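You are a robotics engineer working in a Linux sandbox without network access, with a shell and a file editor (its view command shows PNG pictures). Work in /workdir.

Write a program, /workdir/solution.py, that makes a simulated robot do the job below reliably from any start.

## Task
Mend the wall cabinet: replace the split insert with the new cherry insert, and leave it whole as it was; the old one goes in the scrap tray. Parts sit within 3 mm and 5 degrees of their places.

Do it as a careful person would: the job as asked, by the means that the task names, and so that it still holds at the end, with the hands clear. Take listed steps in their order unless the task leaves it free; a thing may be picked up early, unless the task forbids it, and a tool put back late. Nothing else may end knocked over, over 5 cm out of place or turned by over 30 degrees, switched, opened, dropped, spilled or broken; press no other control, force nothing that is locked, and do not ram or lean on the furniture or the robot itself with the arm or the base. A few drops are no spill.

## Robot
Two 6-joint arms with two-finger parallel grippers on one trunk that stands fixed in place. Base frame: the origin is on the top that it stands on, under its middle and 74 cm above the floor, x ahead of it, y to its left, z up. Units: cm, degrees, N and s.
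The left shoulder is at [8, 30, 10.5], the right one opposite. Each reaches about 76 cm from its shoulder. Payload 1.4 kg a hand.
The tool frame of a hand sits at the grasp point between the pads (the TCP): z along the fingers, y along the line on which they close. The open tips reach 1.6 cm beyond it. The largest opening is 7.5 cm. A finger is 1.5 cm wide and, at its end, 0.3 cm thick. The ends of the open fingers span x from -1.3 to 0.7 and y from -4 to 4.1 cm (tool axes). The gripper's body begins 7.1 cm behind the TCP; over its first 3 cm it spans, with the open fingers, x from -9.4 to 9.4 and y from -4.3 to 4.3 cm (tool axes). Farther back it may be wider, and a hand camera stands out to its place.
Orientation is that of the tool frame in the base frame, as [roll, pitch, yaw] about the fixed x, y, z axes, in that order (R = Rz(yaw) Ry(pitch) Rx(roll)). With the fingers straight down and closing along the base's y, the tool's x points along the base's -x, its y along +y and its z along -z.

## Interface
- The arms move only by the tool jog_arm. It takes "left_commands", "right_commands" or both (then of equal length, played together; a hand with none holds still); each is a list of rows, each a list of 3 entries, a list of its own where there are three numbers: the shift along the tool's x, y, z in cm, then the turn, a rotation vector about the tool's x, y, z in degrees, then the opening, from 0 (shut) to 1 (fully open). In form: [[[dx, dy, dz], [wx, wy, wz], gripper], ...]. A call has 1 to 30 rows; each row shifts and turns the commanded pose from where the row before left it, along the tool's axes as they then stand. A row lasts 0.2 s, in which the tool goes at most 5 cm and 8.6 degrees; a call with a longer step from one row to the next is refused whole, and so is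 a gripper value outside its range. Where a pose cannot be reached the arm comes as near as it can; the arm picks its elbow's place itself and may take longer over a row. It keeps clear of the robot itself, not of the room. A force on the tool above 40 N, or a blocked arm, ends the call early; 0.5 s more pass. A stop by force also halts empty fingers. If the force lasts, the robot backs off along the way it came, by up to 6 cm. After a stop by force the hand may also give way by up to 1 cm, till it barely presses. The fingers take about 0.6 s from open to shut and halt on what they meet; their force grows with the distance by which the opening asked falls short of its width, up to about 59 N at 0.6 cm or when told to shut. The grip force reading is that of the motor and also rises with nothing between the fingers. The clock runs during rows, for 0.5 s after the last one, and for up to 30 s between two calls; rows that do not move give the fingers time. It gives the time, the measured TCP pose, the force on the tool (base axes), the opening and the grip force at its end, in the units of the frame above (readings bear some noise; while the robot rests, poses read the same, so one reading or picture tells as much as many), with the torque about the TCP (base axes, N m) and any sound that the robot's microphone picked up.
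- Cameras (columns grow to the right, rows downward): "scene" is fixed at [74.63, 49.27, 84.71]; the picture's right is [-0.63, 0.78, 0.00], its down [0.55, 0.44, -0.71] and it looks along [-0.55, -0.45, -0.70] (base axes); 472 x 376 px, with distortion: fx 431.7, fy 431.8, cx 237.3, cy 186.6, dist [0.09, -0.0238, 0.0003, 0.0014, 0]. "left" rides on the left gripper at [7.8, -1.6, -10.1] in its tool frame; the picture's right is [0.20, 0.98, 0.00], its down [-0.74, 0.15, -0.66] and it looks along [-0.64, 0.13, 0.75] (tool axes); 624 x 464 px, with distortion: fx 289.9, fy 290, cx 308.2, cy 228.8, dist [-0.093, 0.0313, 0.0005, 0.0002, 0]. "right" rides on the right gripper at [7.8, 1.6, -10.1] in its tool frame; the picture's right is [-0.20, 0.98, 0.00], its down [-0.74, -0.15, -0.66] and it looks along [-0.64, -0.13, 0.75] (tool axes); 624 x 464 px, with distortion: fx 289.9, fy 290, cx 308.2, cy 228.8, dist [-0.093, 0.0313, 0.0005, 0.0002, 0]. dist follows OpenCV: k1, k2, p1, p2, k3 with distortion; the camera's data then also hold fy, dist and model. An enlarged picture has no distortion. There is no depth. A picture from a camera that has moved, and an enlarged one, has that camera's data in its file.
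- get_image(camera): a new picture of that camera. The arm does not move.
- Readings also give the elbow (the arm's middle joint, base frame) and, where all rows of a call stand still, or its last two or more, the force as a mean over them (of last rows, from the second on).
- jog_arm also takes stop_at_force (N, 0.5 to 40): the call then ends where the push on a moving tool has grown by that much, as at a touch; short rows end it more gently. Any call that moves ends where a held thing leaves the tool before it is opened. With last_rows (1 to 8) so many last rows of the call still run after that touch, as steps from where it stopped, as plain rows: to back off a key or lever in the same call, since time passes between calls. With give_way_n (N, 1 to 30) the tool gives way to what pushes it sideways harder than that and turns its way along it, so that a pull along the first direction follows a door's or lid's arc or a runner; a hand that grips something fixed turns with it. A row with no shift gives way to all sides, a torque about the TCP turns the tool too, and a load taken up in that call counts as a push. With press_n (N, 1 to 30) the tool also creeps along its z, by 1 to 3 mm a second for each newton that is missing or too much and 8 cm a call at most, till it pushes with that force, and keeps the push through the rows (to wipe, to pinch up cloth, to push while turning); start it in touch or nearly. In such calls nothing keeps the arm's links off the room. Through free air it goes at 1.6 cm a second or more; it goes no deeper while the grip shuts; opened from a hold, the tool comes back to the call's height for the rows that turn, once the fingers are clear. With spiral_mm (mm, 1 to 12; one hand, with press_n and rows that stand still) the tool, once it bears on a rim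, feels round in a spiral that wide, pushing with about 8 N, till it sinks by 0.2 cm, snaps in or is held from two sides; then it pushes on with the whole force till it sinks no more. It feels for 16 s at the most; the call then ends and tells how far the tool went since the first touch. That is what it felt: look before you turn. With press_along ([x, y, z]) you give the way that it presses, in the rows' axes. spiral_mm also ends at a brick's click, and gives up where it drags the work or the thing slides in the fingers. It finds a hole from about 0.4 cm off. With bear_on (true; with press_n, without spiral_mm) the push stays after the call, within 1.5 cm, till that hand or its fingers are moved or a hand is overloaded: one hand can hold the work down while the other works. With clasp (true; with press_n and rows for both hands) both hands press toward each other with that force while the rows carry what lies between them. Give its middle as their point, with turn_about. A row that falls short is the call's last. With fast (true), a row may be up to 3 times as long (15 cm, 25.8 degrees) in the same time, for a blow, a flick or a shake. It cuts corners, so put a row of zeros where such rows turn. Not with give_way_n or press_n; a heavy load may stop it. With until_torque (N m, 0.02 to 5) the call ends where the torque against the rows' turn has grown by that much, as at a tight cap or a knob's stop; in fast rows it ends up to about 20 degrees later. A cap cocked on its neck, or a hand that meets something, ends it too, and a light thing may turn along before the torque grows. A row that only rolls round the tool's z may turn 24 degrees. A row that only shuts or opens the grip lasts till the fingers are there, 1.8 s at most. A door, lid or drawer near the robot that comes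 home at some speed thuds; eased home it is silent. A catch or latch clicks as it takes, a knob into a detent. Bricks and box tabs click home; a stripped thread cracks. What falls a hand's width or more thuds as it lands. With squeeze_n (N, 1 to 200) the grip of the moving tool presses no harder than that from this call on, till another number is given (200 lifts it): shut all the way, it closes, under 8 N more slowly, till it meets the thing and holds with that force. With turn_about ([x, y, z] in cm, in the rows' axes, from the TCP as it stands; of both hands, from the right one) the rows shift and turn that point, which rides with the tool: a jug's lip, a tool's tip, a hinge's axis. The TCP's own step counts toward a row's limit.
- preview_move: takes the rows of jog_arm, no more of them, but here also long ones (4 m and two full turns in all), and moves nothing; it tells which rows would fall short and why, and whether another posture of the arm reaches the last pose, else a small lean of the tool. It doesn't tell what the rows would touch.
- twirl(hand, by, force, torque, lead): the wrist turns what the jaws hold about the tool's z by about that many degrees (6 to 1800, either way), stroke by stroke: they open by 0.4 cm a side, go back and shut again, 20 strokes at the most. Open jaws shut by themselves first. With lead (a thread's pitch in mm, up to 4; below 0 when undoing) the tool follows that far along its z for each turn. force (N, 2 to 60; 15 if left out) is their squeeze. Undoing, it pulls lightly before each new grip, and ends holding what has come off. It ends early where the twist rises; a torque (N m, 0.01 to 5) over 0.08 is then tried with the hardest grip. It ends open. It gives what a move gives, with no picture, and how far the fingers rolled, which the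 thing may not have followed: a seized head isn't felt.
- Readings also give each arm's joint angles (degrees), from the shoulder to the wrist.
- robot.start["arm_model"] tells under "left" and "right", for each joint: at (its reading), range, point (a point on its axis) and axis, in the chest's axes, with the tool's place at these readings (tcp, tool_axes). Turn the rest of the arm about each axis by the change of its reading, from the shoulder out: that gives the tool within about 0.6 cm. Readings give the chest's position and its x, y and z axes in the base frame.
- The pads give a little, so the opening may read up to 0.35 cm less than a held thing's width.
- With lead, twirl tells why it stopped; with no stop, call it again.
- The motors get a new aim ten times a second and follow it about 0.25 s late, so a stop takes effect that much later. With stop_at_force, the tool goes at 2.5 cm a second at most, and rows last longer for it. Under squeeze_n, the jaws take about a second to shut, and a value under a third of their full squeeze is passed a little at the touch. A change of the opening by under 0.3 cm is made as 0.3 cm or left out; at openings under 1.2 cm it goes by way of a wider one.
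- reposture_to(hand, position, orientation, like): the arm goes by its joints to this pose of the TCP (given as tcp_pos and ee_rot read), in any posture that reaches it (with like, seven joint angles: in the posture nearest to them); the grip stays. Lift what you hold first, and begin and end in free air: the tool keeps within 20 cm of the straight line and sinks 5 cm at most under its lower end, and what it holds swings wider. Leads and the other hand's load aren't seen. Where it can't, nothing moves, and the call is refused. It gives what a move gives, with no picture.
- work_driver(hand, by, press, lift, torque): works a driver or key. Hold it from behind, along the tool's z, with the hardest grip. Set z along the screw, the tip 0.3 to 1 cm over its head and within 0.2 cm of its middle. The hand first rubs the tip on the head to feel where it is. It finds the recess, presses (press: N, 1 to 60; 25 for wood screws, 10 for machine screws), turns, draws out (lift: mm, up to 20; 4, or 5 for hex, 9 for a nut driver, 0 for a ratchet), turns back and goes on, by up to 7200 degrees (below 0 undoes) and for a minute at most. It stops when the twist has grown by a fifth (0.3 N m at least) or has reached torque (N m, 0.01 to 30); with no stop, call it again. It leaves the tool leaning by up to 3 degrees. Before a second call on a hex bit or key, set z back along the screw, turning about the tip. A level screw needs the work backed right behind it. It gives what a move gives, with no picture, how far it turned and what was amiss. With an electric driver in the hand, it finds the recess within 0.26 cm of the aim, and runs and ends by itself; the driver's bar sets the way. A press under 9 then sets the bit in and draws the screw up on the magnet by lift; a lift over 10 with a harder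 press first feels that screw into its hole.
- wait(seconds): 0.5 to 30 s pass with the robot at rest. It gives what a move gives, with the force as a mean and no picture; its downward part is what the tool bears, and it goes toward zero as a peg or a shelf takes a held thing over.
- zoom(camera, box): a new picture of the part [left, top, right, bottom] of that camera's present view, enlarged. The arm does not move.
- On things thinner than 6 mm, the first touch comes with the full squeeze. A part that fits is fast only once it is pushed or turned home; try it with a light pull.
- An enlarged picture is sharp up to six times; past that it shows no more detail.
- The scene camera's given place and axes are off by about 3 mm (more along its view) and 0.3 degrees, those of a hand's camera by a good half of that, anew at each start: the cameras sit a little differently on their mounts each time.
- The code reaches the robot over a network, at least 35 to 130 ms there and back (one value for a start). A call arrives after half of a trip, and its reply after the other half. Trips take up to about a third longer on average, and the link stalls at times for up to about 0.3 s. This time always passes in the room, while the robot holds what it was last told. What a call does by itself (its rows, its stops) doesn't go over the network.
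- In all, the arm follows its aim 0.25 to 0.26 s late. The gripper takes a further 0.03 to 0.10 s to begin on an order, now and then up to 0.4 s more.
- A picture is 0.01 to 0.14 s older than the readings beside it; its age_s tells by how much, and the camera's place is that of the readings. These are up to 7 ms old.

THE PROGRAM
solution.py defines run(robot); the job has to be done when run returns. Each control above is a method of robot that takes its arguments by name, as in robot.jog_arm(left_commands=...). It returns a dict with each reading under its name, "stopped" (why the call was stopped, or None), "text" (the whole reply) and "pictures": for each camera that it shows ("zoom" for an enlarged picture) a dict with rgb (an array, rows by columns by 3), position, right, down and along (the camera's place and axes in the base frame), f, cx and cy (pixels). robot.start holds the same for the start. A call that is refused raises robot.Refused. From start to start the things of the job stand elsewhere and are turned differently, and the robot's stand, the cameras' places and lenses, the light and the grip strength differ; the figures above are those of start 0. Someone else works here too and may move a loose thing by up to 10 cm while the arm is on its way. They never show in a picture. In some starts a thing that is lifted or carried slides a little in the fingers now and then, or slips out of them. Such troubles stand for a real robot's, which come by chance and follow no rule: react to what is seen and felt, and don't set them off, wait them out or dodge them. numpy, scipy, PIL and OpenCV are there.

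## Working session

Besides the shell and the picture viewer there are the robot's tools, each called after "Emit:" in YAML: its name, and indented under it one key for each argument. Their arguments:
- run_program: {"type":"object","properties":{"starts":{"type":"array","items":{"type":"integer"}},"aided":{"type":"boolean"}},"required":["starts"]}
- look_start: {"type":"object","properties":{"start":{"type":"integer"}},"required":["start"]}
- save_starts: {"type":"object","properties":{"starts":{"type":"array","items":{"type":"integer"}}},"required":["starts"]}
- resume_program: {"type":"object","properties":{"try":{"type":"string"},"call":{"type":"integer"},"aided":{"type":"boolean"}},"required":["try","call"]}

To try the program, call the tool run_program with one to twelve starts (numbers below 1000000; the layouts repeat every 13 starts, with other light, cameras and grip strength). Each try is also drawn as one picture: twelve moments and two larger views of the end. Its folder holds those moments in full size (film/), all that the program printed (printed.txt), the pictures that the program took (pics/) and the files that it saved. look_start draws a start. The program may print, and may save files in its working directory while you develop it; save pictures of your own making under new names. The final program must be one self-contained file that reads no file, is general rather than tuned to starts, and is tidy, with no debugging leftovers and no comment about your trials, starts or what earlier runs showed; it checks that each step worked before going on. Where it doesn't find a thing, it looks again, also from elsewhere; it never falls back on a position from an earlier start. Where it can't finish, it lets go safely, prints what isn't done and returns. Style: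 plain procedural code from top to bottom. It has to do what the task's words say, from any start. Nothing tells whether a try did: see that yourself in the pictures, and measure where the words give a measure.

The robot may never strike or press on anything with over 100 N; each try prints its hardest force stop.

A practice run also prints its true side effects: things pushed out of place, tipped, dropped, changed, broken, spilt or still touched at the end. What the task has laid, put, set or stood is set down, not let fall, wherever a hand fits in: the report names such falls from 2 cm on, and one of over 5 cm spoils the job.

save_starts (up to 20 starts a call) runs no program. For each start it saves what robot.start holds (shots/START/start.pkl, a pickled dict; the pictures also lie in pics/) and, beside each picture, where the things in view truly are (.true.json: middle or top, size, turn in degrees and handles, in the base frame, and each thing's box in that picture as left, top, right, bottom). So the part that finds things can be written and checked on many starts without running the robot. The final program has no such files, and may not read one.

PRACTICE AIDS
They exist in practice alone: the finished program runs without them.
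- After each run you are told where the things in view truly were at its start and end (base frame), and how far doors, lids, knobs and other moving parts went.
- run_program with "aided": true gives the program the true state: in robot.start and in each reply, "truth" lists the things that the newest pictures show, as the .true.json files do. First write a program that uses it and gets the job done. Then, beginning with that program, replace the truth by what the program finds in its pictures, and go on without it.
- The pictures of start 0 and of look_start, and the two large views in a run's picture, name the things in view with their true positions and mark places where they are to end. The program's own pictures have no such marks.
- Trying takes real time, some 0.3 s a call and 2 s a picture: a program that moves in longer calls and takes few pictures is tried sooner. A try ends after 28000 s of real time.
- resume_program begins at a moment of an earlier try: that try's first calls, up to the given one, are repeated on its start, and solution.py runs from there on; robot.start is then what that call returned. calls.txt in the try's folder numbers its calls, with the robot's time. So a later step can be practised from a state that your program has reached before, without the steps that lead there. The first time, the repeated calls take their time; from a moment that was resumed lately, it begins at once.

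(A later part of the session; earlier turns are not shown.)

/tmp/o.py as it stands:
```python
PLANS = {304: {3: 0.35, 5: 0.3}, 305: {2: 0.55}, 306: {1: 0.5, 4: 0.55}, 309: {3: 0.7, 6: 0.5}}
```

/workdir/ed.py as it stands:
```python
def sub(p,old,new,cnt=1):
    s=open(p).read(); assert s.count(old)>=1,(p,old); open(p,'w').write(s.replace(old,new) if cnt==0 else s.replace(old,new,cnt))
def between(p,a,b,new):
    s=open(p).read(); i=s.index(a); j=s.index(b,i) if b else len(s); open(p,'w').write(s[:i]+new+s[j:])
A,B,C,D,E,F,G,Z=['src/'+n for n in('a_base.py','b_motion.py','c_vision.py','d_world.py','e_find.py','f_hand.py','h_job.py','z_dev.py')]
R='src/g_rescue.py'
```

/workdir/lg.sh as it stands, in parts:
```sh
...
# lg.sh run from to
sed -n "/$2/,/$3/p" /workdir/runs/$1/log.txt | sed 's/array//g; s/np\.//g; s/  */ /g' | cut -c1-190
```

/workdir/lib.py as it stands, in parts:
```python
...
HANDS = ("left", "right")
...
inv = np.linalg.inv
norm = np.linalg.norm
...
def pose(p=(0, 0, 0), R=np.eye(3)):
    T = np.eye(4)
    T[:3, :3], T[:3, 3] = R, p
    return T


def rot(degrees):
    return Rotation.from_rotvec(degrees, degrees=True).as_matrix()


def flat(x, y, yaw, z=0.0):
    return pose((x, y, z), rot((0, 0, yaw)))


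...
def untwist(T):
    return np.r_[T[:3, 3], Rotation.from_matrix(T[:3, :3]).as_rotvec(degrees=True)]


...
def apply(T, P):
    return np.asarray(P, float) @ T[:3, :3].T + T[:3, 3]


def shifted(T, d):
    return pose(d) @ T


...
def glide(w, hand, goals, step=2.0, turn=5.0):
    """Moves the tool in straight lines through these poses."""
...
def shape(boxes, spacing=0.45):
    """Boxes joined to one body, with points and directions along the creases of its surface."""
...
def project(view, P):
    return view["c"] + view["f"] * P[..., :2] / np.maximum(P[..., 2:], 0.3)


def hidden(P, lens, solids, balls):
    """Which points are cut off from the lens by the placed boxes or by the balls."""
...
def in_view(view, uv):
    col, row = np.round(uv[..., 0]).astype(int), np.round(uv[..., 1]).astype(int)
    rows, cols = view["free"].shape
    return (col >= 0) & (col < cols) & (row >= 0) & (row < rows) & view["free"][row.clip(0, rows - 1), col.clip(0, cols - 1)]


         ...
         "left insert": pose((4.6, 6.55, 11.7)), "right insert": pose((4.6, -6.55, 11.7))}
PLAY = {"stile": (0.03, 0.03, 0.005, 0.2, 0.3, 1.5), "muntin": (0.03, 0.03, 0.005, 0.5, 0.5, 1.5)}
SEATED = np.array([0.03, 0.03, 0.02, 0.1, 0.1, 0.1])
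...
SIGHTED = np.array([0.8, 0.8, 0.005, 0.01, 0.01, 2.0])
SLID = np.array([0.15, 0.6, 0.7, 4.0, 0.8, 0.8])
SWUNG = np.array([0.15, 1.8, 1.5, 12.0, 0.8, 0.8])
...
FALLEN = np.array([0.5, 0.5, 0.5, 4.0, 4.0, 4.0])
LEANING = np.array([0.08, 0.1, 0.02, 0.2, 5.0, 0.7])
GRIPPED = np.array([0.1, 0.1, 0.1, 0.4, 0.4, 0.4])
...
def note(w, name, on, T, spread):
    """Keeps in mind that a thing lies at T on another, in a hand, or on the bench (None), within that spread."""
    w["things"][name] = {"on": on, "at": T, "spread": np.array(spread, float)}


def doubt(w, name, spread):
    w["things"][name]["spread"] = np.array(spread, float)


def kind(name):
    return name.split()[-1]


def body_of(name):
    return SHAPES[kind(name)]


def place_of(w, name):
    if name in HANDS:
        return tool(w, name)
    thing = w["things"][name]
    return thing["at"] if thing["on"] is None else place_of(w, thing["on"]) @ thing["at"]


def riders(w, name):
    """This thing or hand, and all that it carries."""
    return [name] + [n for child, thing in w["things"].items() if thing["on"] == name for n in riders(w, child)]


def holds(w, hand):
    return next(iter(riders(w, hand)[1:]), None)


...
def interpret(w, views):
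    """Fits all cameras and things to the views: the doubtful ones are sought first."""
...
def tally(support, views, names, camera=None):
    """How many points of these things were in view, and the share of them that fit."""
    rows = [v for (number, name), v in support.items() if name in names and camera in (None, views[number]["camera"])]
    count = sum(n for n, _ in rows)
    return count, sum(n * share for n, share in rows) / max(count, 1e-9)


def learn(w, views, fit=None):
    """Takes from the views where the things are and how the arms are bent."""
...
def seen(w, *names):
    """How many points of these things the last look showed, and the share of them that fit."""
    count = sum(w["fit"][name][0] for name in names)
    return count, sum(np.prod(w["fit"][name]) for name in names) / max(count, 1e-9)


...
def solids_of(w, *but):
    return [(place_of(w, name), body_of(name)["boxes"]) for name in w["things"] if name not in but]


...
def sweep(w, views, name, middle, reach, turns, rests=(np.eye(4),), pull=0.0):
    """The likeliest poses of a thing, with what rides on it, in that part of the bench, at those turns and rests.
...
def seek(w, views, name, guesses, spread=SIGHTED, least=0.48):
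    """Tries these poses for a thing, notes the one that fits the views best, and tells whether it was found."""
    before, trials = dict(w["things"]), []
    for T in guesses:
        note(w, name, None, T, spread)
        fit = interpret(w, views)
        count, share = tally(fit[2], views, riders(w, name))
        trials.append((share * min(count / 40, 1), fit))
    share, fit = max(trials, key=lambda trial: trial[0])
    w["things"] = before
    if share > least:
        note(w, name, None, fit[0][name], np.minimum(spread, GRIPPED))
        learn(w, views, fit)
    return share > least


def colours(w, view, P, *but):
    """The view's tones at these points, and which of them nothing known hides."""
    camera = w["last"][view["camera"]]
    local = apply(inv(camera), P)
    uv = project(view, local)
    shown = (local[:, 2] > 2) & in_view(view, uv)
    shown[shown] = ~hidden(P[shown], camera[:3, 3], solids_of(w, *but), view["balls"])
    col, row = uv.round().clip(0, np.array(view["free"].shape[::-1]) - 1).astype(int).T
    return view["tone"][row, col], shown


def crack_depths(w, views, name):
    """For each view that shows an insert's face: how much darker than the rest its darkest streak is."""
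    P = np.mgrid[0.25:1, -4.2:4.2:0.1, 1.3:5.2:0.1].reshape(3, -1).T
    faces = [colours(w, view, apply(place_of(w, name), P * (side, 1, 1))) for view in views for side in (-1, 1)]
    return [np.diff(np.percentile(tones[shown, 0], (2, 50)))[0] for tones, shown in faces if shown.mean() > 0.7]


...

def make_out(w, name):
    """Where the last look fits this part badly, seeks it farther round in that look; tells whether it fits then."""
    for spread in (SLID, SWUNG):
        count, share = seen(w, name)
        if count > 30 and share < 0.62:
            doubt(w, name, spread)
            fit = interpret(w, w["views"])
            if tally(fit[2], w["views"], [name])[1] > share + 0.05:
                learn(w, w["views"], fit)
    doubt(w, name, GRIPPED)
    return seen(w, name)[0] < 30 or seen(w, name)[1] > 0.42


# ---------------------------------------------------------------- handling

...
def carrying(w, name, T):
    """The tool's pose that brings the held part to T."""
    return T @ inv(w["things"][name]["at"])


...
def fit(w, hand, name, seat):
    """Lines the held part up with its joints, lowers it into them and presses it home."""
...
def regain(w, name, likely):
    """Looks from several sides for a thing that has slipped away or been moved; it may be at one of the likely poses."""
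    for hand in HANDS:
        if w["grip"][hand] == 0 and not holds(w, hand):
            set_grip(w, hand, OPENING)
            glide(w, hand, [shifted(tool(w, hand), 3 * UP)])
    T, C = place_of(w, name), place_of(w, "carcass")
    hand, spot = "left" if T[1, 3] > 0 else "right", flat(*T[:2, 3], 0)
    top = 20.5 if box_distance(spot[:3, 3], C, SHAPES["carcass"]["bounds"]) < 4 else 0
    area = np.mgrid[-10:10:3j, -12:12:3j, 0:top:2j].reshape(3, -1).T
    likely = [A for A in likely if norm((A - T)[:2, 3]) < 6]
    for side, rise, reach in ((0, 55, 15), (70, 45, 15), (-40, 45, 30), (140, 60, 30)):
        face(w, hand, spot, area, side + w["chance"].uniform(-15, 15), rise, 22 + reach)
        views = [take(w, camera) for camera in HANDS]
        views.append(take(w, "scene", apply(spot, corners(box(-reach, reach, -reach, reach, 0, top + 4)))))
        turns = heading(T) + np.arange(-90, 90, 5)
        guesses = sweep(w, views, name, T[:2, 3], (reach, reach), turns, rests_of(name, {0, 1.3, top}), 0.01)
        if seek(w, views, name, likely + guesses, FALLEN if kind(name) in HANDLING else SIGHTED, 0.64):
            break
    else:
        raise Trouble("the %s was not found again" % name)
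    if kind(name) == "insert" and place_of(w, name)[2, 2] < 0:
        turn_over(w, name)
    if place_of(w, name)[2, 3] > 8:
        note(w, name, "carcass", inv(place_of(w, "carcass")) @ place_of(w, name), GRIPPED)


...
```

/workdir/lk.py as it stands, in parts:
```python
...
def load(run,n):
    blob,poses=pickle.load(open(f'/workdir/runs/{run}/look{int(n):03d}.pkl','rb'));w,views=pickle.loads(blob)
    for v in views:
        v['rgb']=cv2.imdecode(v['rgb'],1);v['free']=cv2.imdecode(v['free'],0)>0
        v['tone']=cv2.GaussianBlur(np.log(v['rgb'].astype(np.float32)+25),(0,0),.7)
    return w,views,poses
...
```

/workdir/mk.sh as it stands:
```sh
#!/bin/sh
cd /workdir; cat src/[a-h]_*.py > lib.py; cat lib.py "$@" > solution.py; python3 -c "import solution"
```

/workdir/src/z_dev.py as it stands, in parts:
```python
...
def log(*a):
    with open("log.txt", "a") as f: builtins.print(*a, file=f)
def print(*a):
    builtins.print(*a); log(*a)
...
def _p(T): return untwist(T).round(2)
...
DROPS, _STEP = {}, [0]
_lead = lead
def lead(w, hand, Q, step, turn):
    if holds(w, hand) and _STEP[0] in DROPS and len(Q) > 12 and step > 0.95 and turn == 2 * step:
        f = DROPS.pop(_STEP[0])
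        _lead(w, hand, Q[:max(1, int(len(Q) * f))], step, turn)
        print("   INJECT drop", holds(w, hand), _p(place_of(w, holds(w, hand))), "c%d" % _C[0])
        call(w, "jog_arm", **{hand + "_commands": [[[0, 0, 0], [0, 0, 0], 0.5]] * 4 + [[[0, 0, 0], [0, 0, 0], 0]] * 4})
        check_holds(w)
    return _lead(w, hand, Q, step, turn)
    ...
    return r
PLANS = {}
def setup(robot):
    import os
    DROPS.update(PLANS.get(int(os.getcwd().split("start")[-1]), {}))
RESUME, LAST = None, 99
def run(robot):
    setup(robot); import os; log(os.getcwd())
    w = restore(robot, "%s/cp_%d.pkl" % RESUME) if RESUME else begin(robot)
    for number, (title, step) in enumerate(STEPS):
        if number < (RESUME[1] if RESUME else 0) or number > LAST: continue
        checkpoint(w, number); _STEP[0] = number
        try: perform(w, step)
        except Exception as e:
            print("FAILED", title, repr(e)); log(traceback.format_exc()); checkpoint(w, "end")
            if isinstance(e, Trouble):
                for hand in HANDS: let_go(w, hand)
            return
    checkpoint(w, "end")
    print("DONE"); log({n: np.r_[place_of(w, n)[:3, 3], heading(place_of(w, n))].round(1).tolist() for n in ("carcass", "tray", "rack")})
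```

```bash
cd /workdir && cat > t_hue.py <<'EOF'
import sys,glob,re,lib as S,lk,numpy as np
np.set_printoptions(precision=2,suppress=True,linewidth=200)
def hue(w,v,poses,name):
    b=S.body_of(name)['boxes'][0]; P=b.mean(0)+np.random.default_rng(0).uniform(-.35,.35,(80,3))*(b[1]-b[0])
    w['last']=poses
    for n in w['things']: S.note(w,n,None,poses[n],S.GRIPPED)
    t,sh=S.colours(w,v,S.apply(poses[name],P),name)
    if sh.sum()<15: return None
    return np.median(-np.diff(t[sh],axis=1),axis=0)
for run,name,looks in (('024_start309','new insert',[8,10,18,19,23,24]),('024_start309','left insert',[3,4,17,18,19,20]),('024_start304','left insert',[3,4,17,18,19,20,22]),('024_start306','new insert',[8,26,27,28,29,31,40]),('023_start300','left insert',[3,4,18,19,20,21]),('023_start302','rail',[3,4,13,14,15]),('024_start305','rail',[3,4,13,14,15]),('023_start301','board',[3,4,11,12,13])):
    print(run,name)
    for n in looks:
        w,views,poses=lk.load(run,n)
        if name not in poses: continue
        o={}
        for v in views:
            h=hue(w,v,poses,name)
            if h is not None: o.setdefault(v['camera'][0],h)
        print('  ',n,' '.join('%s %.2f,%.2f'%(k,*h) for k,h in sorted(o.items())),end=' |')
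    print()
EOF
python3 t_hue.py
```

```text
024_start309 new insert
   8 l 0.33,0.24 s 0.36,0.28 |   10  |   18 r 0.33,0.28 |   19 r 0.34,0.28 |   23  |   24  |
024_start309 left insert
   3 r 0.33,0.26 s 0.45,0.34 |   4 s 0.40,0.29 |   17  |   18 l 0.18,0.28 r 0.41,0.38 s 0.46,0.35 |   19 l 0.16,0.27 r 0.40,0.36 s 0.46,0.36 |   20 l 0.33,0.28 s 0.35,0.25 |
024_start304 left insert
   3 l 0.32,0.28 s 0.34,0.29 |   4 s 0.28,0.24 |   17  |   18 l 0.26,0.28 r 0.40,0.38 s 0.33,0.25 |   19 l 0.20,0.26 r 0.41,0.39 s 0.36,0.31 |   20  |   22  |
024_start306 new insert
   8 l 0.25,0.25 s 0.31,0.30 |   26 l 0.28,0.31 s 0.30,0.30 |   27 l 0.28,0.33 s 0.31,0.30 |   28 l 0.28,0.30 r 0.28,0.29 s 0.27,0.30 |   29 l 0.31,0.33 s 0.28,0.29 |   31 l 0.28,0.33 r 0.15,0.25 s 0.18,0.21 |   40 l 0.24,0.27 r 0.35,0.34 s 0.33,0.33 |
023_start300 left insert
   3 s 0.41,0.31 |   4 s 0.37,0.27 |   18  |   19 l 0.31,0.28 r 0.41,0.35 s 0.42,0.32 |   20 l 0.30,0.26 r 0.41,0.34 s 0.42,0.32 |   21 l -0.03,-0.07 r -0.03,-0.05 s -0.02,-0.06 |
023_start302 rail
   3 s 0.15,0.20 |   4 s 0.14,0.18 |   13 l 0.13,0.19 r 0.00,0.04 s 0.13,0.19 |   14 l 0.13,0.18 r -0.00,0.03 s 0.13,0.19 |   15 l 0.12,0.18 r 0.12,0.19 s 0.13,0.20 |
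024_start305 rail
   3  |   4  |   13 l 0.15,0.27 r 0.00,0.23 s 0.11,0.22 |   14 l 0.15,0.27 r 0.00,0.09 s 0.12,0.25 |   15 l 0.09,0.19 r 0.12,0.25 s 0.10,0.18 |
023_start301 board
   3 l 0.04,0.11 r 0.00,0.05 s 0.01,0.03 |   4 l 0.03,0.08 r 0.15,0.26 s 0.02,0.00 |   11 l 0.14,0.22 r 0.04,0.16 s 0.01,0.03 |   12 l 0.14,0.20 r 0.04,0.15 s 0.01,0.02 |   13 l 0.13,0.22 r 0.11,0.23 s 0.12,0.22 |
```

```bash
cd /workdir && cat > /tmp/e.py <<'EOF'
from ed import *
sub(D, '''PLAY = {''', '''# The woods' colours, as logarithms of red over green and of green over blue.
TINTS = {"board": (0.13, 0.21), "rail": (0.13, 0.21), "insert": (0.34, 0.3)}
PLAY = {''')
sub(E, '''        count, share = tally(fit[2], views, riders(w, name))
        trials.append((share * min(count / 40, 1), fit))
''', '''        count, share = tally(fit[2], views, riders(w, name))
        trials.append((share * min(count / 40, 1) * right_tint(w, views, name, fit[0]), fit))
''')
between(E, "def colours(", "def crack_depths(", '''def colours(w, view, P, *but, poses=None):
    """The view's tones at these points, and which of them nothing known hides."""
    camera = (poses or w["last"])[view["camera"]]
    local = apply(inv(camera), P)
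    uv = project(view, local)
    shown = (local[:, 2] > 2) & in_view(view, uv)
    shown[shown] = ~hidden(P[shown], camera[:3, 3], solids_of(w, *but), view["balls"])
    col, row = uv.round().clip(0, np.array(view["free"].shape[::-1]) - 1).astype(int).T
    return view["tone"][row, col], shown


def right_tint(w, views, name, poses):
    """Whether some view shows the colour of this part's wood where these poses have it."""
    if kind(name) not in TINTS:
        return True
    low, high = body_of(name)["boxes"][0]
    P = apply(poses[name], low + (high - low) * w["chance"].uniform(0.15, 0.85, (100, 3)))
    samples = [colours(w, view, P, name, poses=poses) for view in views]
    tints = [np.median(-np.diff(tones[shown]), axis=0) for tones, shown in samples if shown.sum() > 20]
    return any(norm(tint - TINTS[kind(name)]) < 0.14 for tint in tints)


''')
sub(E, '''    for spread in (SLID, SWUNG):
        count''', '''    for spread in (SLID, SWUNG) if w["things"][name]["on"] in HANDS else (SLID, LEANING, FALLEN):
        count''')
sub(R, 'else SIGHTED, 0.64):', 'else SIGHTED, 0.62):')
sub(Z, '''        f = DROPS.pop(_STEP[0])
        _lead(w, hand, Q[:max(1, int(len(Q) * f))], step, turn)
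''', '''        f, tilt = (*np.atleast_1d(DROPS.pop(_STEP[0])), 0)[:2]
        _lead(w, hand, Q[:max(1, int(len(Q) * f))], step, turn)
        if tilt:
            with suppress(Setback): glide(w, hand, [carrying(w, holds(w, hand), place_of(w, holds(w, hand)) @ pose(R=rot((0, tilt, 0))))])
''')
EOF
python3 /tmp/e.py; ./mk.sh; cat > t_fall.py <<'EOF'
import sys,time,lib as S,lk,numpy as np
np.set_printoptions(precision=2,suppress=True,linewidth=200)
for a in sys.argv[1:]:
    run,n=a.split(':'); w,views,poses=lk.load(run,n); name,*args=w['args']
    t=time.time(); G=S.sweep(w,views,name,*args)
    likely=[w['source']] if S.norm((w['source']-S.place_of(w,name))[:2,3])<6 else []
    ok=S.seek(w,views,name,likely+G,S.FALLEN,0.62)
    print(a,name,ok,ok and (S.apply(S.place_of(w,name),S.body_of(name)['bounds'].mean(0)),S.seen(w,name)),[v[1:] for k,v in w['truth'].items() if ({'left insert':'split','new insert':'cherry','rail':'long rail'}.get(name,name)) in k],'%.0fs'%(time.time()-t))
EOF
python3 t_fall.py 023_start300:501 023_start301:501 023_start301:502 023_start302:502 024_start304:501 024_start304:502 024_start305:501 024_start306:501 024_start306:503 024_start309:501 024_start309:502 024_start309:503
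```

```text
023_start300:501 left insert False False [(75.1, 61.8, -73.8, 86.0, 90)] 12s
023_start301:501 board True (array([ 24.58, -62.54,   1.84]), (np.float64(726.274982888137), np.float64(0.8360051758267033))) [(24.0, -62.0, 1.9, 0.0, 0)] 6s
023_start301:502 new insert False False [(79.5, 60.7, -73.8, -145.0, 90)] 19s
023_start302:502 rail False False [(53.5, -38.2, -73.4, 177.0, 90)] 20s
024_start304:501 left insert False False [(17.7, -30.9, -73.8, 39.0, 90)] 10s
024_start304:502 left insert False False [(17.7, -30.9, -73.8, 39.0, 90)] 20s
024_start305:501 rail True (array([ 24.03, -33.19,   2.38]), (np.float64(552.9697134188903), np.float64(0.9676320283899498))) [(23.4, -32.9, 2.4, 27.0, 172)] 12s
024_start306:501 rack True (array([26.27, 27.2 ,  0.94]), (np.float64(1009.021942197701), np.float64(0.7388277405275223))) [] 7s
024_start306:503 new insert True (array([33.39, 13.34,  0.22]), (np.float64(219.51766201904223), np.float64(0.9154287191489819))) [(33.7, 13.2, 0.2, 84.0, 90)] 9s
024_start309:501 left insert True (array([22.84, 39.92,  1.73]), (np.float64(209.70435241530964), np.float64(0.8061637797369716))) [(22.7, 40.4, 1.8, -89.0, 90)] 16s
024_start309:502 new insert False False [(29.4, 27.2, 3.7, 90.0, 8)] 18s
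024_start309:503 new insert False False [(29.4, 27.2, 3.7, 90.0, 8)] 17s
```

```bash
cd /workdir && cat > /tmp/t.py <<'EOF'
import sys,time; sys.path.insert(0,'/workdir')
import lib as S,lk,numpy as np
np.set_printoptions(precision=2,suppress=True,linewidth=200)
w,views,poses=lk.load('024_start309',21); n='new insert'
S.learn(w,views); print(S.seen(w,n),S.untwist(w['things'][n]['at']))
print(S.make_out(w,n),S.seen(w,n),S.untwist(w['things'][n]['at']))
w,views,poses=lk.load('024_start309',502)
print(S.untwist(w['source']),S.untwist(S.place_of(w,n)))
for sp in (S.FALLEN,S.LEANING):
    S.note(w,n,None,w['source'],sp); f=S.interpret(w,views); print(S.tally(f[2],views,[n]),S.untwist(f[0][n]),S.right_tint(w,views,n,f[0]))
EOF
python3 /tmp/t.py
```

```text
(np.float64(127.83321240792313), np.float64(0.1448377259935604)) [ 7.5   0.11  0.31 -0.16 -0.04  0.1 ]
True (np.float64(170.2237892585325), np.float64(0.7807212128316039)) [ 7.55  0.19  1.42  0.5   7.95 -0.3 ]
[29.2  26.76  0.31 -0.16 -0.04  0.47] [29.6  27.32  2.16  0.22  1.27 -0.11]
(np.float64(226.90468158155133), np.float64(0.5443367311782595)) [29.47 27.14  0.35  0.53  8.25 -0.  ] True
(np.float64(207.86162369725213), np.float64(0.2905715889131656)) [29.19 26.78  0.31 -0.16  1.1   0.4 ] True
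```

```bash
cd /workdir && cat > /tmp/e.py <<'EOF'
from ed import *
between(E, "def make_out(", None, '''def make_out(w, name):
    """Where the last look fits this part badly, seeks it farther round in that look; tells whether it fits then."""
    (count, share), best = seen(w, name), None
    for spread in (SLID, SWUNG) if w["things"][name]["on"] in HANDS else (LEANING, SLID, FALLEN):
        if count > 30 and share < 0.62:
            doubt(w, name, spread)
            fit = interpret(w, w["views"])
            if tally(fit[2], w["views"], [name])[1] > share + 0.05:
                share, best = tally(fit[2], w["views"], [name])[1], fit
    if best:
        learn(w, w["views"], best)
    doubt(w, name, GRIPPED)
    return count < 30 or share > 0.42
''')
sub(R, '''    for side, rise, reach in ((0, 55, 15), (70, 45, 15), (-40, 45, 30), (140, 60, 30)):''',
 '''    for side, rise, reach, least in ((0, 55, 15, 0.62), (70, 45, 15, 0.62), (-40, 45, 30, 0.56), (140, 60, 30, 0.5)):''')
sub(R, 'else SIGHTED, 0.62):', 'else SIGHTED, least):')
EOF
python3 /tmp/e.py; ./mk.sh; python3 /tmp/t.py | head -2; echo 'PLANS = {310: {2: (0.75, 50)}, 311: {2: (0.6, -50), 4: 0.7}, 312: {3: 0.55, 5: (0.2, -50)}, 313: {6: 0.75, 3: 0.15}}' > /tmp/o.py && ./mk.sh src/z_dev.py /tmp/o.py
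```

```text
(np.float64(127.83321240792313), np.float64(0.1448377259935604)) [ 7.5   0.11  0.31 -0.16 -0.04  0.1 ]
True (np.float64(170.2237892585325), np.float64(0.7807212128316039)) [ 7.55  0.19  1.42  0.5   7.95 -0.3 ]
```

Emit:
run_program:
  starts: [310,311,312,313]
  aided: true

```text
start 310: the program ran to its end; ended at 815 s after 443 calls; force stops 0; side effects: none; picture: runs/025_start310/film.png
truly, at the start (base frame, cm): wall cabinet carcass middle [15.8, 2.7, 10.7], turned 79.0 degrees; long rail middle [20.3, 1.8, 2.2], turned 79.0 degrees; long rail middle [20.3, 1.8, 19.6], turned 79.0 degrees; tenoned rail middle [20.3, 1.8, 10.9], turned 79.0 degrees; long stile middle [17.7, -11.1, 10.9], turned -101.0 degrees; short muntin middle [20.3, 1.8, 6.6], turned 79.0 degrees; long stile middle [22.9, 14.8, 10.9], turned 79.0 degrees; short muntin middle [20.3, 1.8, 15.2], turned 79.0 degrees; cherry insert middle [19.0, -4.6, 6.5], turned 79.0 degrees; cherry insert middle [21.6, 8.2, 6.5], turned 79.0 degrees; cherry insert middle [19.0, -4.6, 15.1], turned 79.0 degrees; cherry insert middle [34.0, 27.2, 3.7], turned 90.0 degrees; cabinet top board middle [15.8, 2.7, 22.4], turned 79.0 degrees; split insert middle [21.6, 8.2, 15.1], turned 79.0 degrees; scrap tray top [26.7, 41.5, 0.4], turned 90.0 degrees; scrap tray middle [26.7, 41.5, 1.1], turned 90.0 degrees
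truly, at the end (base frame, cm): wall cabinet carcass middle [15.8, 2.7, 10.7], turned 79.0 degrees; long rail middle [20.3, 1.7, 2.2], turned 79.0 degrees; long rail middle [20.3, 1.8, 19.6], turned 79.0 degrees; tenoned rail middle [20.3, 1.7, 10.9], turned 79.0 degrees; long stile middle [17.7, -11.2, 10.9], turned -102.0 degrees; short muntin middle [20.3, 1.7, 6.6], turned 79.0 degrees; long stile middle [22.9, 14.7, 10.9], turned 79.0 degrees; short muntin middle [20.3, 1.7, 15.2], turned 79.0 degrees; cherry insert middle [19.0, -4.7, 6.5], turned 79.0 degrees; cherry insert middle [21.6, 8.1, 6.5], turned 79.0 degrees; cherry insert middle [19.0, -4.7, 15.1], turned 79.0 degrees; cherry insert middle [21.6, 8.1, 15.1], turned 79.0 degrees; cabinet top board middle [15.8, 2.7, 22.4], turned 79.0 degrees; split insert middle [26.7, 40.6, 0.6], turned 180.0 degrees; scrap tray top [26.7, 41.6, 0.4], turned 90.0 degrees; scrap tray middle [26.7, 41.6, 1.1], turned 90.0 degrees
   INJECT drop rail [ 22.67 -36.79  10.65  -2.77  13.95 -53.46] c77
Trying again: the rail is not where it was.
DONE

start 311: the program ran to its end; ended at 1098 s after 595 calls; force stops 0; side effects: none; picture: runs/025_start311/film.png
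truly, at the start (base frame, cm): wall cabinet carcass middle [18.3, -3.2, 10.7], turned 88.0 degrees; long rail middle [22.9, -3.3, 2.2], turned 88.0 degrees; long rail middle [22.9, -3.3, 19.6], turned 88.0 degrees; tenoned rail middle [22.9, -3.3, 10.9], turned 88.0 degrees; long stile middle [22.5, -16.5, 10.9], turned -92.0 degrees; short muntin middle [22.9, -3.3, 6.6], turned 88.0 degrees; long stile middle [23.3, 9.9, 10.9], turned 88.0 degrees; short muntin middle [22.9, -3.3, 15.2], turned 88.0 degrees; cherry insert middle [22.7, -9.9, 6.5], turned 88.0 degrees; cherry insert middle [23.1, 3.2, 6.5], turned 88.0 degrees; cherry insert middle [22.7, -9.9, 15.1], turned 88.0 degrees; cherry insert middle [29.0, 22.2, 3.7], turned 90.0 degrees; cabinet top board middle [18.3, -3.2, 22.4], turned 88.0 degrees; split insert middle [23.1, 3.2, 15.1], turned 88.0 degrees; scrap tray top [21.7, 36.5, 0.4], turned 90.0 degrees; scrap tray middle [21.7, 36.5, 1.1], turned 90.0 degrees
truly, at the end (base frame, cm): wall cabinet carcass middle [17.9, -2.2, 10.7], turned 87.0 degrees; long rail middle [22.5, -2.4, 2.2], turned 87.0 degrees; long rail middle [22.5, -2.4, 19.6], turned 87.0 degrees; tenoned rail middle [22.5, -2.4, 10.9], turned 87.0 degrees; long stile middle [21.9, -15.6, 10.9], turned -93.0 degrees; short muntin middle [22.5, -2.4, 6.6], turned 87.0 degrees; long stile middle [23.1, 10.8, 10.9], turned 87.0 degrees; short muntin middle [22.5, -2.4, 15.2], turned 87.0 degrees; cherry insert middle [22.2, -8.9, 6.5], turned 87.0 degrees; cherry insert middle [22.8, 4.1, 6.5], turned 87.0 degrees; cherry insert middle [22.2, -8.9, 15.1], turned 87.0 degrees; cherry insert middle [22.8, 4.1, 15.1], turned 87.0 degrees; cabinet top board middle [17.9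, -2.2, 22.4], turned 87.0 degrees; split insert middle [22.7, 36.4, 0.6], turned 174.0 degrees; scrap tray top [21.7, 36.8, 0.4], turned 90.0 degrees; scrap tray middle [21.7, 36.8, 1.1], turned 90.0 degrees
   INJECT drop rail [ 21.26 -34.97   8.86 -26.85 -25.19 -37.  ] c88
Trying again: the rail is not where it was.
   INJECT drop new insert [26.34  7.72 13.46  1.73 10.01 -1.41] c143
   SOUND c144 heard thud
Trying again: the new insert is not where it was.
Trying again: the fingers missed the new insert.
Trying again: the new insert did not go in.
DONE

start 312: the program ran to its end; ended at 512 s after 150 calls; force stops 0; side effects: wc insert split on the floor; wc insert split was dropped, not set down; picture: runs/025_start312/film.png
truly, at the start (base frame, cm): wall cabinet carcass middle [18.6, -2.9, 10.7], turned 97.0 degrees; long rail middle [23.2, -2.4, 2.2], turned 97.0 degrees; long rail middle [23.2, -2.4, 19.6], turned 97.0 degrees; tenoned rail middle [23.2, -2.4, 10.9], turned 97.0 degrees; long stile middle [24.8, -15.5, 10.9], turned -83.0 degrees; short muntin middle [23.2, -2.4, 6.6], turned 97.0 degrees; long stile middle [21.6, 10.7, 10.9], turned 97.0 degrees; short muntin middle [23.2, -2.4, 15.2], turned 97.0 degrees; cherry insert middle [24.0, -8.9, 6.5], turned 97.0 degrees; cherry insert middle [22.4, 4.1, 6.5], turned 97.0 degrees; cherry insert middle [24.0, -8.9, 15.1], turned 97.0 degrees; cherry insert middle [29.0, 22.2, 3.7], turned 90.0 degrees; cabinet top board middle [18.6, -2.9, 22.4], turned 97.0 degrees; split insert middle [22.4, 4.1, 15.1], turned 97.0 degrees; scrap tray top [21.7, 36.5, 0.4], turned 90.0 degrees; scrap tray middle [21.7, 36.5, 1.1], turned 90.0 degrees
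truly, at the end (base frame, cm): wall cabinet carcass middle [18.6, -3.0, 10.7], turned 97.0 degrees; long rail middle [23.1, -2.5, 2.2], turned 97.0 degrees; long rail middle [15.4, -52.4, 2.7], turned 10.0 degrees; tenoned rail middle [23.1, -2.5, 10.9], turned 97.0 degrees; long stile middle [24.8, -15.6, 10.9], turned -80.0 degrees; short muntin middle [23.1, -2.5, 6.6], turned 97.0 degrees; long stile middle [21.5, 10.7, 10.9], turned 94.0 degrees; short muntin middle [23.1, -2.5, 15.2], turned 97.0 degrees; cherry insert middle [23.9, -9.0, 6.5], turned 97.0 degrees; cherry insert middle [22.3, 4.0, 6.5], turned 97.0 degrees; cherry insert middle [23.9, -9.0, 15.1], turned 97.0 degrees; cherry insert middle [29.4, 22.2, 3.7], turned 90.0 degrees; shelf unit middle [17.2, 3.5, 5.8], turned 97.0 degrees; cabinet top board middle [15.6, -53.9, 1.9], turned 10.0 degrees; split insert middle [51.2, 51.7, -73.8], turned 8.0 degrees; scrap tray top [21.7, 36.5, 0.4], turned 90.0 degrees
   INJECT drop left insert [26.56 25.72 12.33  5.97 11.51 33.63] c110
   SOUND c111 heard thud
Trying again: the left insert is not where it was.
Trying again: the right hand finds no grip on the left insert.
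FAILED lay the split insert in the tray Trouble('the left insert was not found again')

start 313: the program ran to its end; ended at 997 s after 414 calls; force stops 0; side effects: wc top on the floor; picture: runs/025_start313/film.png
truly, at the start (base frame, cm): wall cabinet carcass middle [16.2, -1.0, 10.7], turned 83.0 degrees; long rail middle [20.8, -1.6, 2.2], turned 83.0 degrees; long rail middle [20.8, -1.6, 19.6], turned 83.0 degrees; tenoned rail middle [20.8, -1.6, 10.9], turned 83.0 degrees; short muntin middle [20.8, -1.6, 6.6], turned 83.0 degrees; long stile middle [22.4, 11.5, 10.9], turned 83.0 degrees; short muntin middle [20.8, -1.6, 15.2], turned 83.0 degrees; cherry insert middle [20.0, -8.1, 6.5], turned 83.0 degrees; cherry insert middle [21.6, 4.9, 6.5], turned 83.0 degrees; cherry insert middle [20.0, -8.1, 15.1], turned 83.0 degrees; cherry insert middle [29.0, 27.2, 3.7], turned 90.0 degrees; cabinet top board middle [16.2, -1.0, 22.4], turned 83.0 degrees; split insert middle [21.6, 4.9, 15.1], turned 83.0 degrees; scrap tray top [21.7, 41.5, 0.4], turned 90.0 degrees; scrap tray middle [21.7, 41.5, 1.1], turned 90.0 degrees; cotton rag middle [57.0, -68.5, 14.3], its own corners [[69.4, -55.6, 14.1], [45.3, -55.8, 14.2], [44.8, -81.3, 14.1], [69.5, -81.4, 14.2]], 96% lying open
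truly, at the end (base frame, cm): wall cabinet carcass middle [15.9, -1.1, 10.7], turned 82.0 degrees; long rail middle [20.5, -1.7, 2.2], turned 82.0 degrees; long rail middle [20.5, -1.7, 19.6], turned 82.0 degrees; tenoned rail middle [20.5, -1.7, 10.9], turned 82.0 degrees; long stile middle [18.7, -14.8, 10.9], turned -98.0 degrees; short muntin middle [20.5, -1.7, 6.6], turned 82.0 degrees; long stile middle [22.3, 11.4, 10.9], turned 82.0 degrees; short muntin middle [20.5, -1.7, 15.2], turned 82.0 degrees; cherry insert middle [19.6, -8.2, 6.5], turned 82.0 degrees; cherry insert middle [21.4, 4.7, 6.5], turned 82.0 degrees; cherry insert middle [19.6, -8.2, 15.1], turned 82.0 degrees; cherry insert middle [21.4, 4.7, 15.1], turned 82.0 degrees; shelf unit middle [16.3, 5.6, 5.8], turned 82.0 degrees; cabinet top board middle [36.9, -19.5, -72.1], turned -97.0 degrees; split insert middle [22.2, 41.6, 0.6], turned 173.0 degrees; scrap tray middle [21.8, 41.9, 1.1], turned 90.0 degrees
   INJECT drop left insert [25.91 11.12 16.76  2.7   3.33  2.85] c120
   SOUND c121 heard thud
Trying again: the left insert is not where it was.
   INJECT drop board [ 23.84 -16.67  26.1   -5.66   5.03 -30.31] c391
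   SOUND c392 heard thud, thud, thud
Trying again: the board is not where it was.
FAILED put back the top board Trouble('the board was not found again')
```

```bash
cd /workdir && for s in 310 311; do echo $s; grep "groove_depths\|pinch\|regain\|SWEEP\|Trying\|meeting\|== step\|STOP\|SHORT" runs/025_start$s/log.txt | sed 's/array//g; s/  */ /g' | grep -v "groove_depths \[\]" | sed -n '5,60p' | cut -c1-130; done
```

```text
310
 groove_depths [0.]
 pinch ('right', 'rail', 'gap', 1.18, 'c70')
Trying again: the rail is not where it was.
 SWEEP L501 c84 rail truth [('long rail', 20.5, -34.6, 2.2, 40.0, 90)]
 regain ('rail', ([ 19.57, -33.53, 2.27, 39.91, 85.67, -38.86]), 'c84')
== step 3 call 84 t 224.7 MB 291
 pinch ('left', 'left insert', 'gap', 0.34, 'c99')
== step 4 call 120 t 331.8 MB 291
 pinch ('left', 'new insert', 'gap', 0.34, 'c130')
== step 5 call 212 t 428.8 MB 291
 pinch ('right', 'rail', 'gap', 2.95, 'c226')
 meeting (([29.73, -3.99, 18.01, 11.2 , 67.89, 66.23]), ([ 0. , 13. , 1.5]), ([ 0. , -0.98, -0.17]))
 pinch ('left', 'rail', 'gap', 1.15, 'c251')
 meeting (([30.72, -4.41, 9.33, 19.53, 6.73, -5.92]), ([ 0. , -2.5 , 1.85]), ([ 0. , 0.59, -0.81]))
 groove_depths [0.72]
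 meeting (([ 30.02, -11.99, 9.08, 25.56, 2.51, -2.16]), ([ 0. , -2.5 , 1.85]), ([ 0. , 0.59, -0.81]))
 groove_depths [0.]
 groove_depths [0.]
 pinch ('right', 'rail', 'gap', 1.15, 'c293')
== step 6 call 362 t 704.6 MB 305
 pinch ('right', 'board', 'gap', 1.18, 'c374')
== step 7 call 437 t 799.6 MB 305
== step end call 443 t 814.6 MB 305
311
== step 2 call 68 t 214.8 MB 288
 groove_depths [0.01]
 pinch ('right', 'rail', 'gap', 1.18, 'c80')
Trying again: the rail is not where it was.
 SWEEP L502 c95 rail truth [('long rail', 22.1, -34.9, 1.8, 33.0, 96)]
 regain ('rail', ([ 21.04, -33.97, 1.73, 39.07, 78.93, -49.06]), 'c95')
== step 3 call 95 t 275.7 MB 288
 pinch ('left', 'left insert', 'gap', 0.34, 'c109')
== step 4 call 130 t 369.4 MB 288
 pinch ('left', 'new insert', 'gap', 0.34, 'c137')
Trying again: the new insert is not where it was.
 SWEEP L503 c152 new insert truth [('cherry inser', 33.5, 13.5, 0.2, 58.0, 90), ('split insert', 22.7, 36.4, 0.6, 174.0, 90)]
 regain ('new insert', ([ 35.96, 11.33, 0.24, -25. , -86.81, -24.6 ]), 'c152')
Trying again: the fingers missed the new insert.
 SWEEP L504 c169 new insert truth [('cherry inser', 33.7, 13.3, 0.2, 58.0, 90), ('split insert', 22.7, 36.4, 0.6, 174.0, 90)]
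 regain ('new insert', ([ 30.34, 14.83, 0.2 , 24.37, 87.4 , -25.07]), 'c169')
 pinch ('left', 'new insert', 'gap', 6.75, 'c180')
 meeting (([ 27.19, -0.88, 28.14, 23.65, 41.38, -78.67]), ([ 0. , -4.15, 3.45]), ([ 0. , 0.77, -0.64]))
 pinch ('right', 'new insert', 'gap', 0.34, 'c211')
 meeting (([ 30.6 , 1.73, 23.9 , 2.94, -30.6 , 21.64]), ([0., 0., 5.]), ([ 0. , -0.63, -0.78]))
 pinch ('left', 'new insert', 'gap', 0.34, 'c240')
Trying again: the new insert did not go in.
== step 5 call 383 t 761.9 MB 300
 pinch ('right', 'rail', 'gap', 2.97, 'c395')
 meeting (([28.26, -2.14, 23.38, 0.7 , 49.97, 59.74]), ([ 0. , 13. , 1.5]), ([ 0. , -0.98, -0.17]))
 pinch ('left', 'rail', 'gap', 1.15, 'c424')
 meeting (([30.71, -4.54, 6.77, 15.93, 10.28, -9.53]), ([ 0. , -4. , 1.85]), ([ 0. , 0.78, -0.63]))
 groove_depths [0.01]
 groove_depths [0.]
 pinch ('right', 'rail', 'gap', 1.18, 'c454')
== step 6 call 527 t 995.8 MB 318
 pinch ('right', 'board', 'gap', 1.18, 'c538')
== step 7 call 589 t 1079.6 MB 318
== step end call 595 t 1098.2 MB 318
```

```bash
cd /workdir && cat > /tmp/e.py <<'EOF'
from ed import *
sub(Z, '''PLANS = {}
''', '''PLANS, MOVES, SHIFTS = {}, {}, {}
''')
sub(Z, '''    DROPS.update(PLANS.get(int(os.getcwd().split("start")[-1]), {}))''', '''    DROPS.update(PLANS.get(int(os.getcwd().split("start")[-1]), {}))
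    SHIFTS.update(MOVES.get(int(os.getcwd().split("start")[-1]), {}))''')
sub(Z, '''_STEP[0] = number
''', '''_STEP[0] = number
        if number in SHIFTS:
            n, dx, dy, a = SHIFTS[number]; log("   SHIFT", n, _p(place_of(w, n)), dx, dy, a)
            w["things"][n]["at"] = shifted(w["things"][n]["at"] @ flat(0, 0, a), (dx, dy, 0))
''')
EOF
python3 /tmp/e.py; echo 'MOVES = {314: {3: ("tray", -5, 7, 20), 6: ("board", 6, -5, 15)}, 315: {2: ("board", -5, -6, -15), 4: ("carcass", 3, -6, 10)}, 316: {1: ("carcass", 2, 7, -10), 5: ("board", 7, 4, 20)}, 317: {3: ("tray", 5, 8, -25), 5: ("carcass", 3, 5, 8)}}' > /tmp/o.py && ./mk.sh src/z_dev.py /tmp/o.py && echo built
```

```text
built
```

Emit:
run_program:
  starts: [314,315,316,317]

```text
start 314: the program ran to its end; ended at 599 s after 335 calls; force stops 0; side effects: none; picture: runs/026_start314/film.png
truly, at the start (base frame, cm): wall cabinet carcass middle [20.1, -3.5, 10.7], turned 92.0 degrees; long rail middle [24.7, -3.4, 2.2], turned 92.0 degrees; long rail middle [24.7, -3.4, 19.6], turned 92.0 degrees; tenoned rail middle [24.7, -3.4, 10.9], turned 92.0 degrees; long stile middle [25.1, -16.6, 10.9], turned -88.0 degrees; short muntin middle [24.7, -3.4, 6.6], turned 92.0 degrees; long stile middle [24.3, 9.8, 10.9], turned 92.0 degrees; short muntin middle [24.7, -3.4, 15.2], turned 92.0 degrees; cherry insert middle [24.9, -9.9, 6.5], turned 92.0 degrees; cherry insert middle [24.5, 3.2, 6.5], turned 92.0 degrees; cherry insert middle [24.9, -9.9, 15.1], turned 92.0 degrees; cabinet top board middle [20.1, -3.5, 22.4], turned 92.0 degrees; split insert middle [24.5, 3.2, 15.1], turned 92.0 degrees; scrap tray top [21.7, 36.5, 0.4], turned 90.0 degrees; scrap tray middle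 [21.7, 36.5, 1.1], turned 90.0 degrees; duster middle [15.0, 63.9, 1.9], its own corners [[3.6, 60.3, 0.1], [13.1, 63.7, 0.1], [24.8, 75.0, 0.1], [16.6, 56.1, 0.1]], 27% lying open
truly, at the end (base frame, cm): wall cabinet carcass middle [20.1, -3.7, 10.7], turned 92.0 degrees; long rail middle [24.7, -3.5, 2.2], turned 92.0 degrees; long rail middle [24.7, -3.5, 19.6], turned 92.0 degrees; tenoned rail middle [24.7, -3.5, 10.9], turned 92.0 degrees; long stile middle [25.1, -16.7, 10.9], turned -88.0 degrees; short muntin middle [24.7, -3.5, 6.6], turned 92.0 degrees; long stile middle [24.3, 9.7, 10.9], turned 91.0 degrees; short muntin middle [24.7, -3.6, 15.2], turned 93.0 degrees; cherry insert middle [24.9, -10.1, 6.5], turned 92.0 degrees; cherry insert middle [24.5, 3.0, 6.5], turned 92.0 degrees; cherry insert middle [24.9, -10.1, 15.1], turned 92.0 degrees; cherry insert middle [24.5, 2.9, 15.1], turned 92.0 degrees; cabinet top board middle [20.0, -3.7, 22.4], turned 92.0 degrees; split insert middle [22.7, 36.3, 0.6], turned 175.0 degrees; scrap tray top [21.7, 36.8, 0.4], turned 90.0 degrees; scrap tray middle [21.7, 36.8, 1.1], turned 90.0 degrees
DONE

start 315: the program ran to its end; ended at 710 s after 392 calls; force stops 0; side effects: none; picture: runs/026_start315/film.png
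truly, at the start (base frame, cm): wall cabinet carcass middle [17.7, -3.8, 10.7], turned 81.0 degrees; long rail middle [22.2, -4.5, 2.2], turned 81.0 degrees; long rail middle [22.2, -4.5, 19.6], turned 81.0 degrees; tenoned rail middle [22.2, -4.5, 10.9], turned 81.0 degrees; long stile middle [20.2, -17.6, 10.9], turned -99.0 degrees; short muntin middle [22.2, -4.5, 6.6], turned 81.0 degrees; long stile middle [24.2, 8.5, 10.9], turned 81.0 degrees; short muntin middle [22.2, -4.5, 15.2], turned 81.0 degrees; cherry insert middle [21.2, -11.0, 6.5], turned 81.0 degrees; cherry insert middle [23.2, 2.0, 6.5], turned 81.0 degrees; cherry insert middle [21.2, -11.0, 15.1], turned 81.0 degrees; cherry insert middle [29.0, 27.2, 3.7], turned 90.0 degrees; cabinet top board middle [17.7, -3.8, 22.4], turned 81.0 degrees; split insert middle [23.2, 2.0, 15.1], turned 81.0 degrees; scrap tray top [21.7, 41.5, 0.4], turned 90.0 degrees; scrap tray middle [21.7, 41.5, 1.1], turned 90.0 degrees
truly, at the end (base frame, cm): wall cabinet carcass middle [18.0, -3.6, 10.7], turned 83.0 degrees; long rail middle [22.5, -4.2, 2.2], turned 82.0 degrees; long rail middle [22.5, -4.2, 19.6], turned 82.0 degrees; tenoned rail middle [22.5, -4.2, 10.9], turned 83.0 degrees; long stile middle [20.8, -17.3, 10.9], turned -97.0 degrees; short muntin middle [22.5, -4.2, 6.6], turned 83.0 degrees; long stile middle [24.2, 8.9, 10.9], turned 81.0 degrees; short muntin middle [22.5, -4.2, 15.2], turned 82.0 degrees; cherry insert middle [21.7, -10.7, 6.5], turned 83.0 degrees; cherry insert middle [23.4, 2.3, 6.5], turned 83.0 degrees; cherry insert middle [21.7, -10.7, 15.1], turned 83.0 degrees; cherry insert middle [23.4, 2.2, 15.1], turned 83.0 degrees; cabinet top board middle [17.9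, -3.6, 22.4], turned 82.0 degrees; split insert middle [22.1, 41.4, 0.6], turned 173.0 degrees; scrap tray top [21.8, 41.7, 0.4], turned 90.0 degrees; scrap tray middle [21.8, 41.7, 1.1], turned 90.0 degrees
DONE

start 316: the program ran to its end; ended at 640 s after 338 calls; force stops 0; side effects: none; picture: runs/026_start316/film.png
truly, at the start (base frame, cm): wall cabinet carcass middle [17.6, -2.0, 10.7], turned 86.0 degrees; long rail middle [22.2, -2.4, 2.2], turned 86.0 degrees; long rail middle [22.2, -2.4, 19.6], turned 86.0 degrees; tenoned rail middle [22.2, -2.4, 10.9], turned 86.0 degrees; long stile middle [21.3, -15.5, 10.9], turned -94.0 degrees; short muntin middle [22.2, -2.4, 6.6], turned 86.0 degrees; long stile middle [23.1, 10.8, 10.9], turned 86.0 degrees; short muntin middle [22.2, -2.4, 15.2], turned 86.0 degrees; cherry insert middle [21.7, -8.9, 6.5], turned 86.0 degrees; cherry insert middle [22.7, 4.2, 6.5], turned 86.0 degrees; cherry insert middle [21.7, -8.9, 15.1], turned 86.0 degrees; cherry insert middle [34.0, 27.2, 3.7], turned 90.0 degrees; cabinet top board middle [17.6, -2.0, 22.4], turned 86.0 degrees; split insert middle [22.7, 4.2, 15.1], turned 86.0 degrees; scrap tray top [26.7, 41.5, 0.4], turned 90.0 degrees; scrap tray middle [26.7, 41.5, 1.1], turned 90.0 degrees
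truly, at the end (base frame, cm): wall cabinet carcass middle [17.6, -2.2, 10.7], turned 86.0 degrees; long rail middle [22.2, -2.6, 2.2], turned 86.0 degrees; long rail middle [22.2, -2.6, 19.6], turned 86.0 degrees; tenoned rail middle [22.2, -2.6, 10.9], turned 86.0 degrees; long stile middle [21.2, -15.7, 10.9], turned -94.0 degrees; short muntin middle [22.2, -2.6, 6.6], turned 86.0 degrees; long stile middle [23.2, 10.6, 10.9], turned 86.0 degrees; short muntin middle [22.2, -2.6, 15.2], turned 86.0 degrees; cherry insert middle [21.7, -9.1, 6.5], turned 86.0 degrees; cherry insert middle [22.7, 3.9, 6.5], turned 86.0 degrees; cherry insert middle [21.7, -9.1, 15.1], turned 86.0 degrees; cherry insert middle [22.7, 3.9, 15.1], turned 86.0 degrees; cabinet top board middle [17.5, -2.3, 22.4], turned 86.0 degrees; split insert middle [26.6, 40.6, 0.6], turned 180.0 degrees; scrap tray top [26.7, 41.6, 0.4], turned 90.0 degrees; scrap tray middle [26.7, 41.6, 1.1], turned 90.0 degrees
DONE

start 317: the program ran to its end; ended at 755 s after 412 calls; force stops 0; side effects: none; picture: runs/026_start317/film.png
truly, at the start (base frame, cm): wall cabinet carcass middle [17.3, 0.6, 10.7], turned 102.0 degrees; long rail middle [21.8, 1.6, 2.2], turned 102.0 degrees; long rail middle [21.8, 1.6, 19.6], turned 102.0 degrees; tenoned rail middle [21.8, 1.6, 10.9], turned 102.0 degrees; long stile middle [24.5, -11.4, 10.9], turned -78.0 degrees; short muntin middle [21.8, 1.6, 6.6], turned 102.0 degrees; long stile middle [19.1, 14.5, 10.9], turned 102.0 degrees; short muntin middle [21.8, 1.6, 15.2], turned 102.0 degrees; cherry insert middle [23.1, -4.8, 6.5], turned 102.0 degrees; cherry insert middle [20.4, 8.0, 6.5], turned 102.0 degrees;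 cherry insert middle [23.1, -4.8, 15.1], turned 102.0 degrees; cherry insert middle [34.0, 27.2, 3.7], turned 90.0 degrees; cabinet top board middle [17.3, 0.6, 22.4], turned 102.0 degrees; split insert middle [20.4, 8.0, 15.1], turned 102.0 degrees; scrap tray top [26.7, 41.5, 0.4], turned 90.0 degrees; scrap tray middle [26.7, 41.5, 1.1], turned 90.0 degrees
truly, at the end (base frame, cm): wall cabinet carcass middle [17.3, 0.5, 10.7], turned 102.0 degrees; long rail middle [21.8, 1.4, 2.2], turned 102.0 degrees; long rail middle [21.8, 1.4, 19.6], turned 102.0 degrees; tenoned rail middle [21.8, 1.4, 10.9], turned 102.0 degrees; long stile middle [24.5, -11.5, 10.9], turned -78.0 degrees; short muntin middle [21.8, 1.4, 6.6], turned 102.0 degrees; long stile middle [19.1, 14.3, 10.9], turned 102.0 degrees; short muntin middle [21.8, 1.4, 15.2], turned 101.0 degrees; cherry insert middle [23.1, -5.0, 6.5], turned 102.0 degrees; cherry insert middle [20.5, 7.8, 6.5], turned 102.0 degrees; cherry insert middle [23.1, -5.0, 15.1], turned 102.0 degrees; cherry insert middle [20.5, 7.7, 15.1], turned 102.0 degrees; cabinet top board middle [17.3, 0.4, 22.4], turned 102.0 degrees; split insert middle [26.6, 40.6, 0.6], turned 180.0 degrees; scrap tray top [26.7, 41.6, 0.4], turned 90.0 degrees; scrap tray middle [26.7, 41.6, 1.1], turned 90.0 degrees
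Trying again: the rail has caught on the way in.
DONE
```

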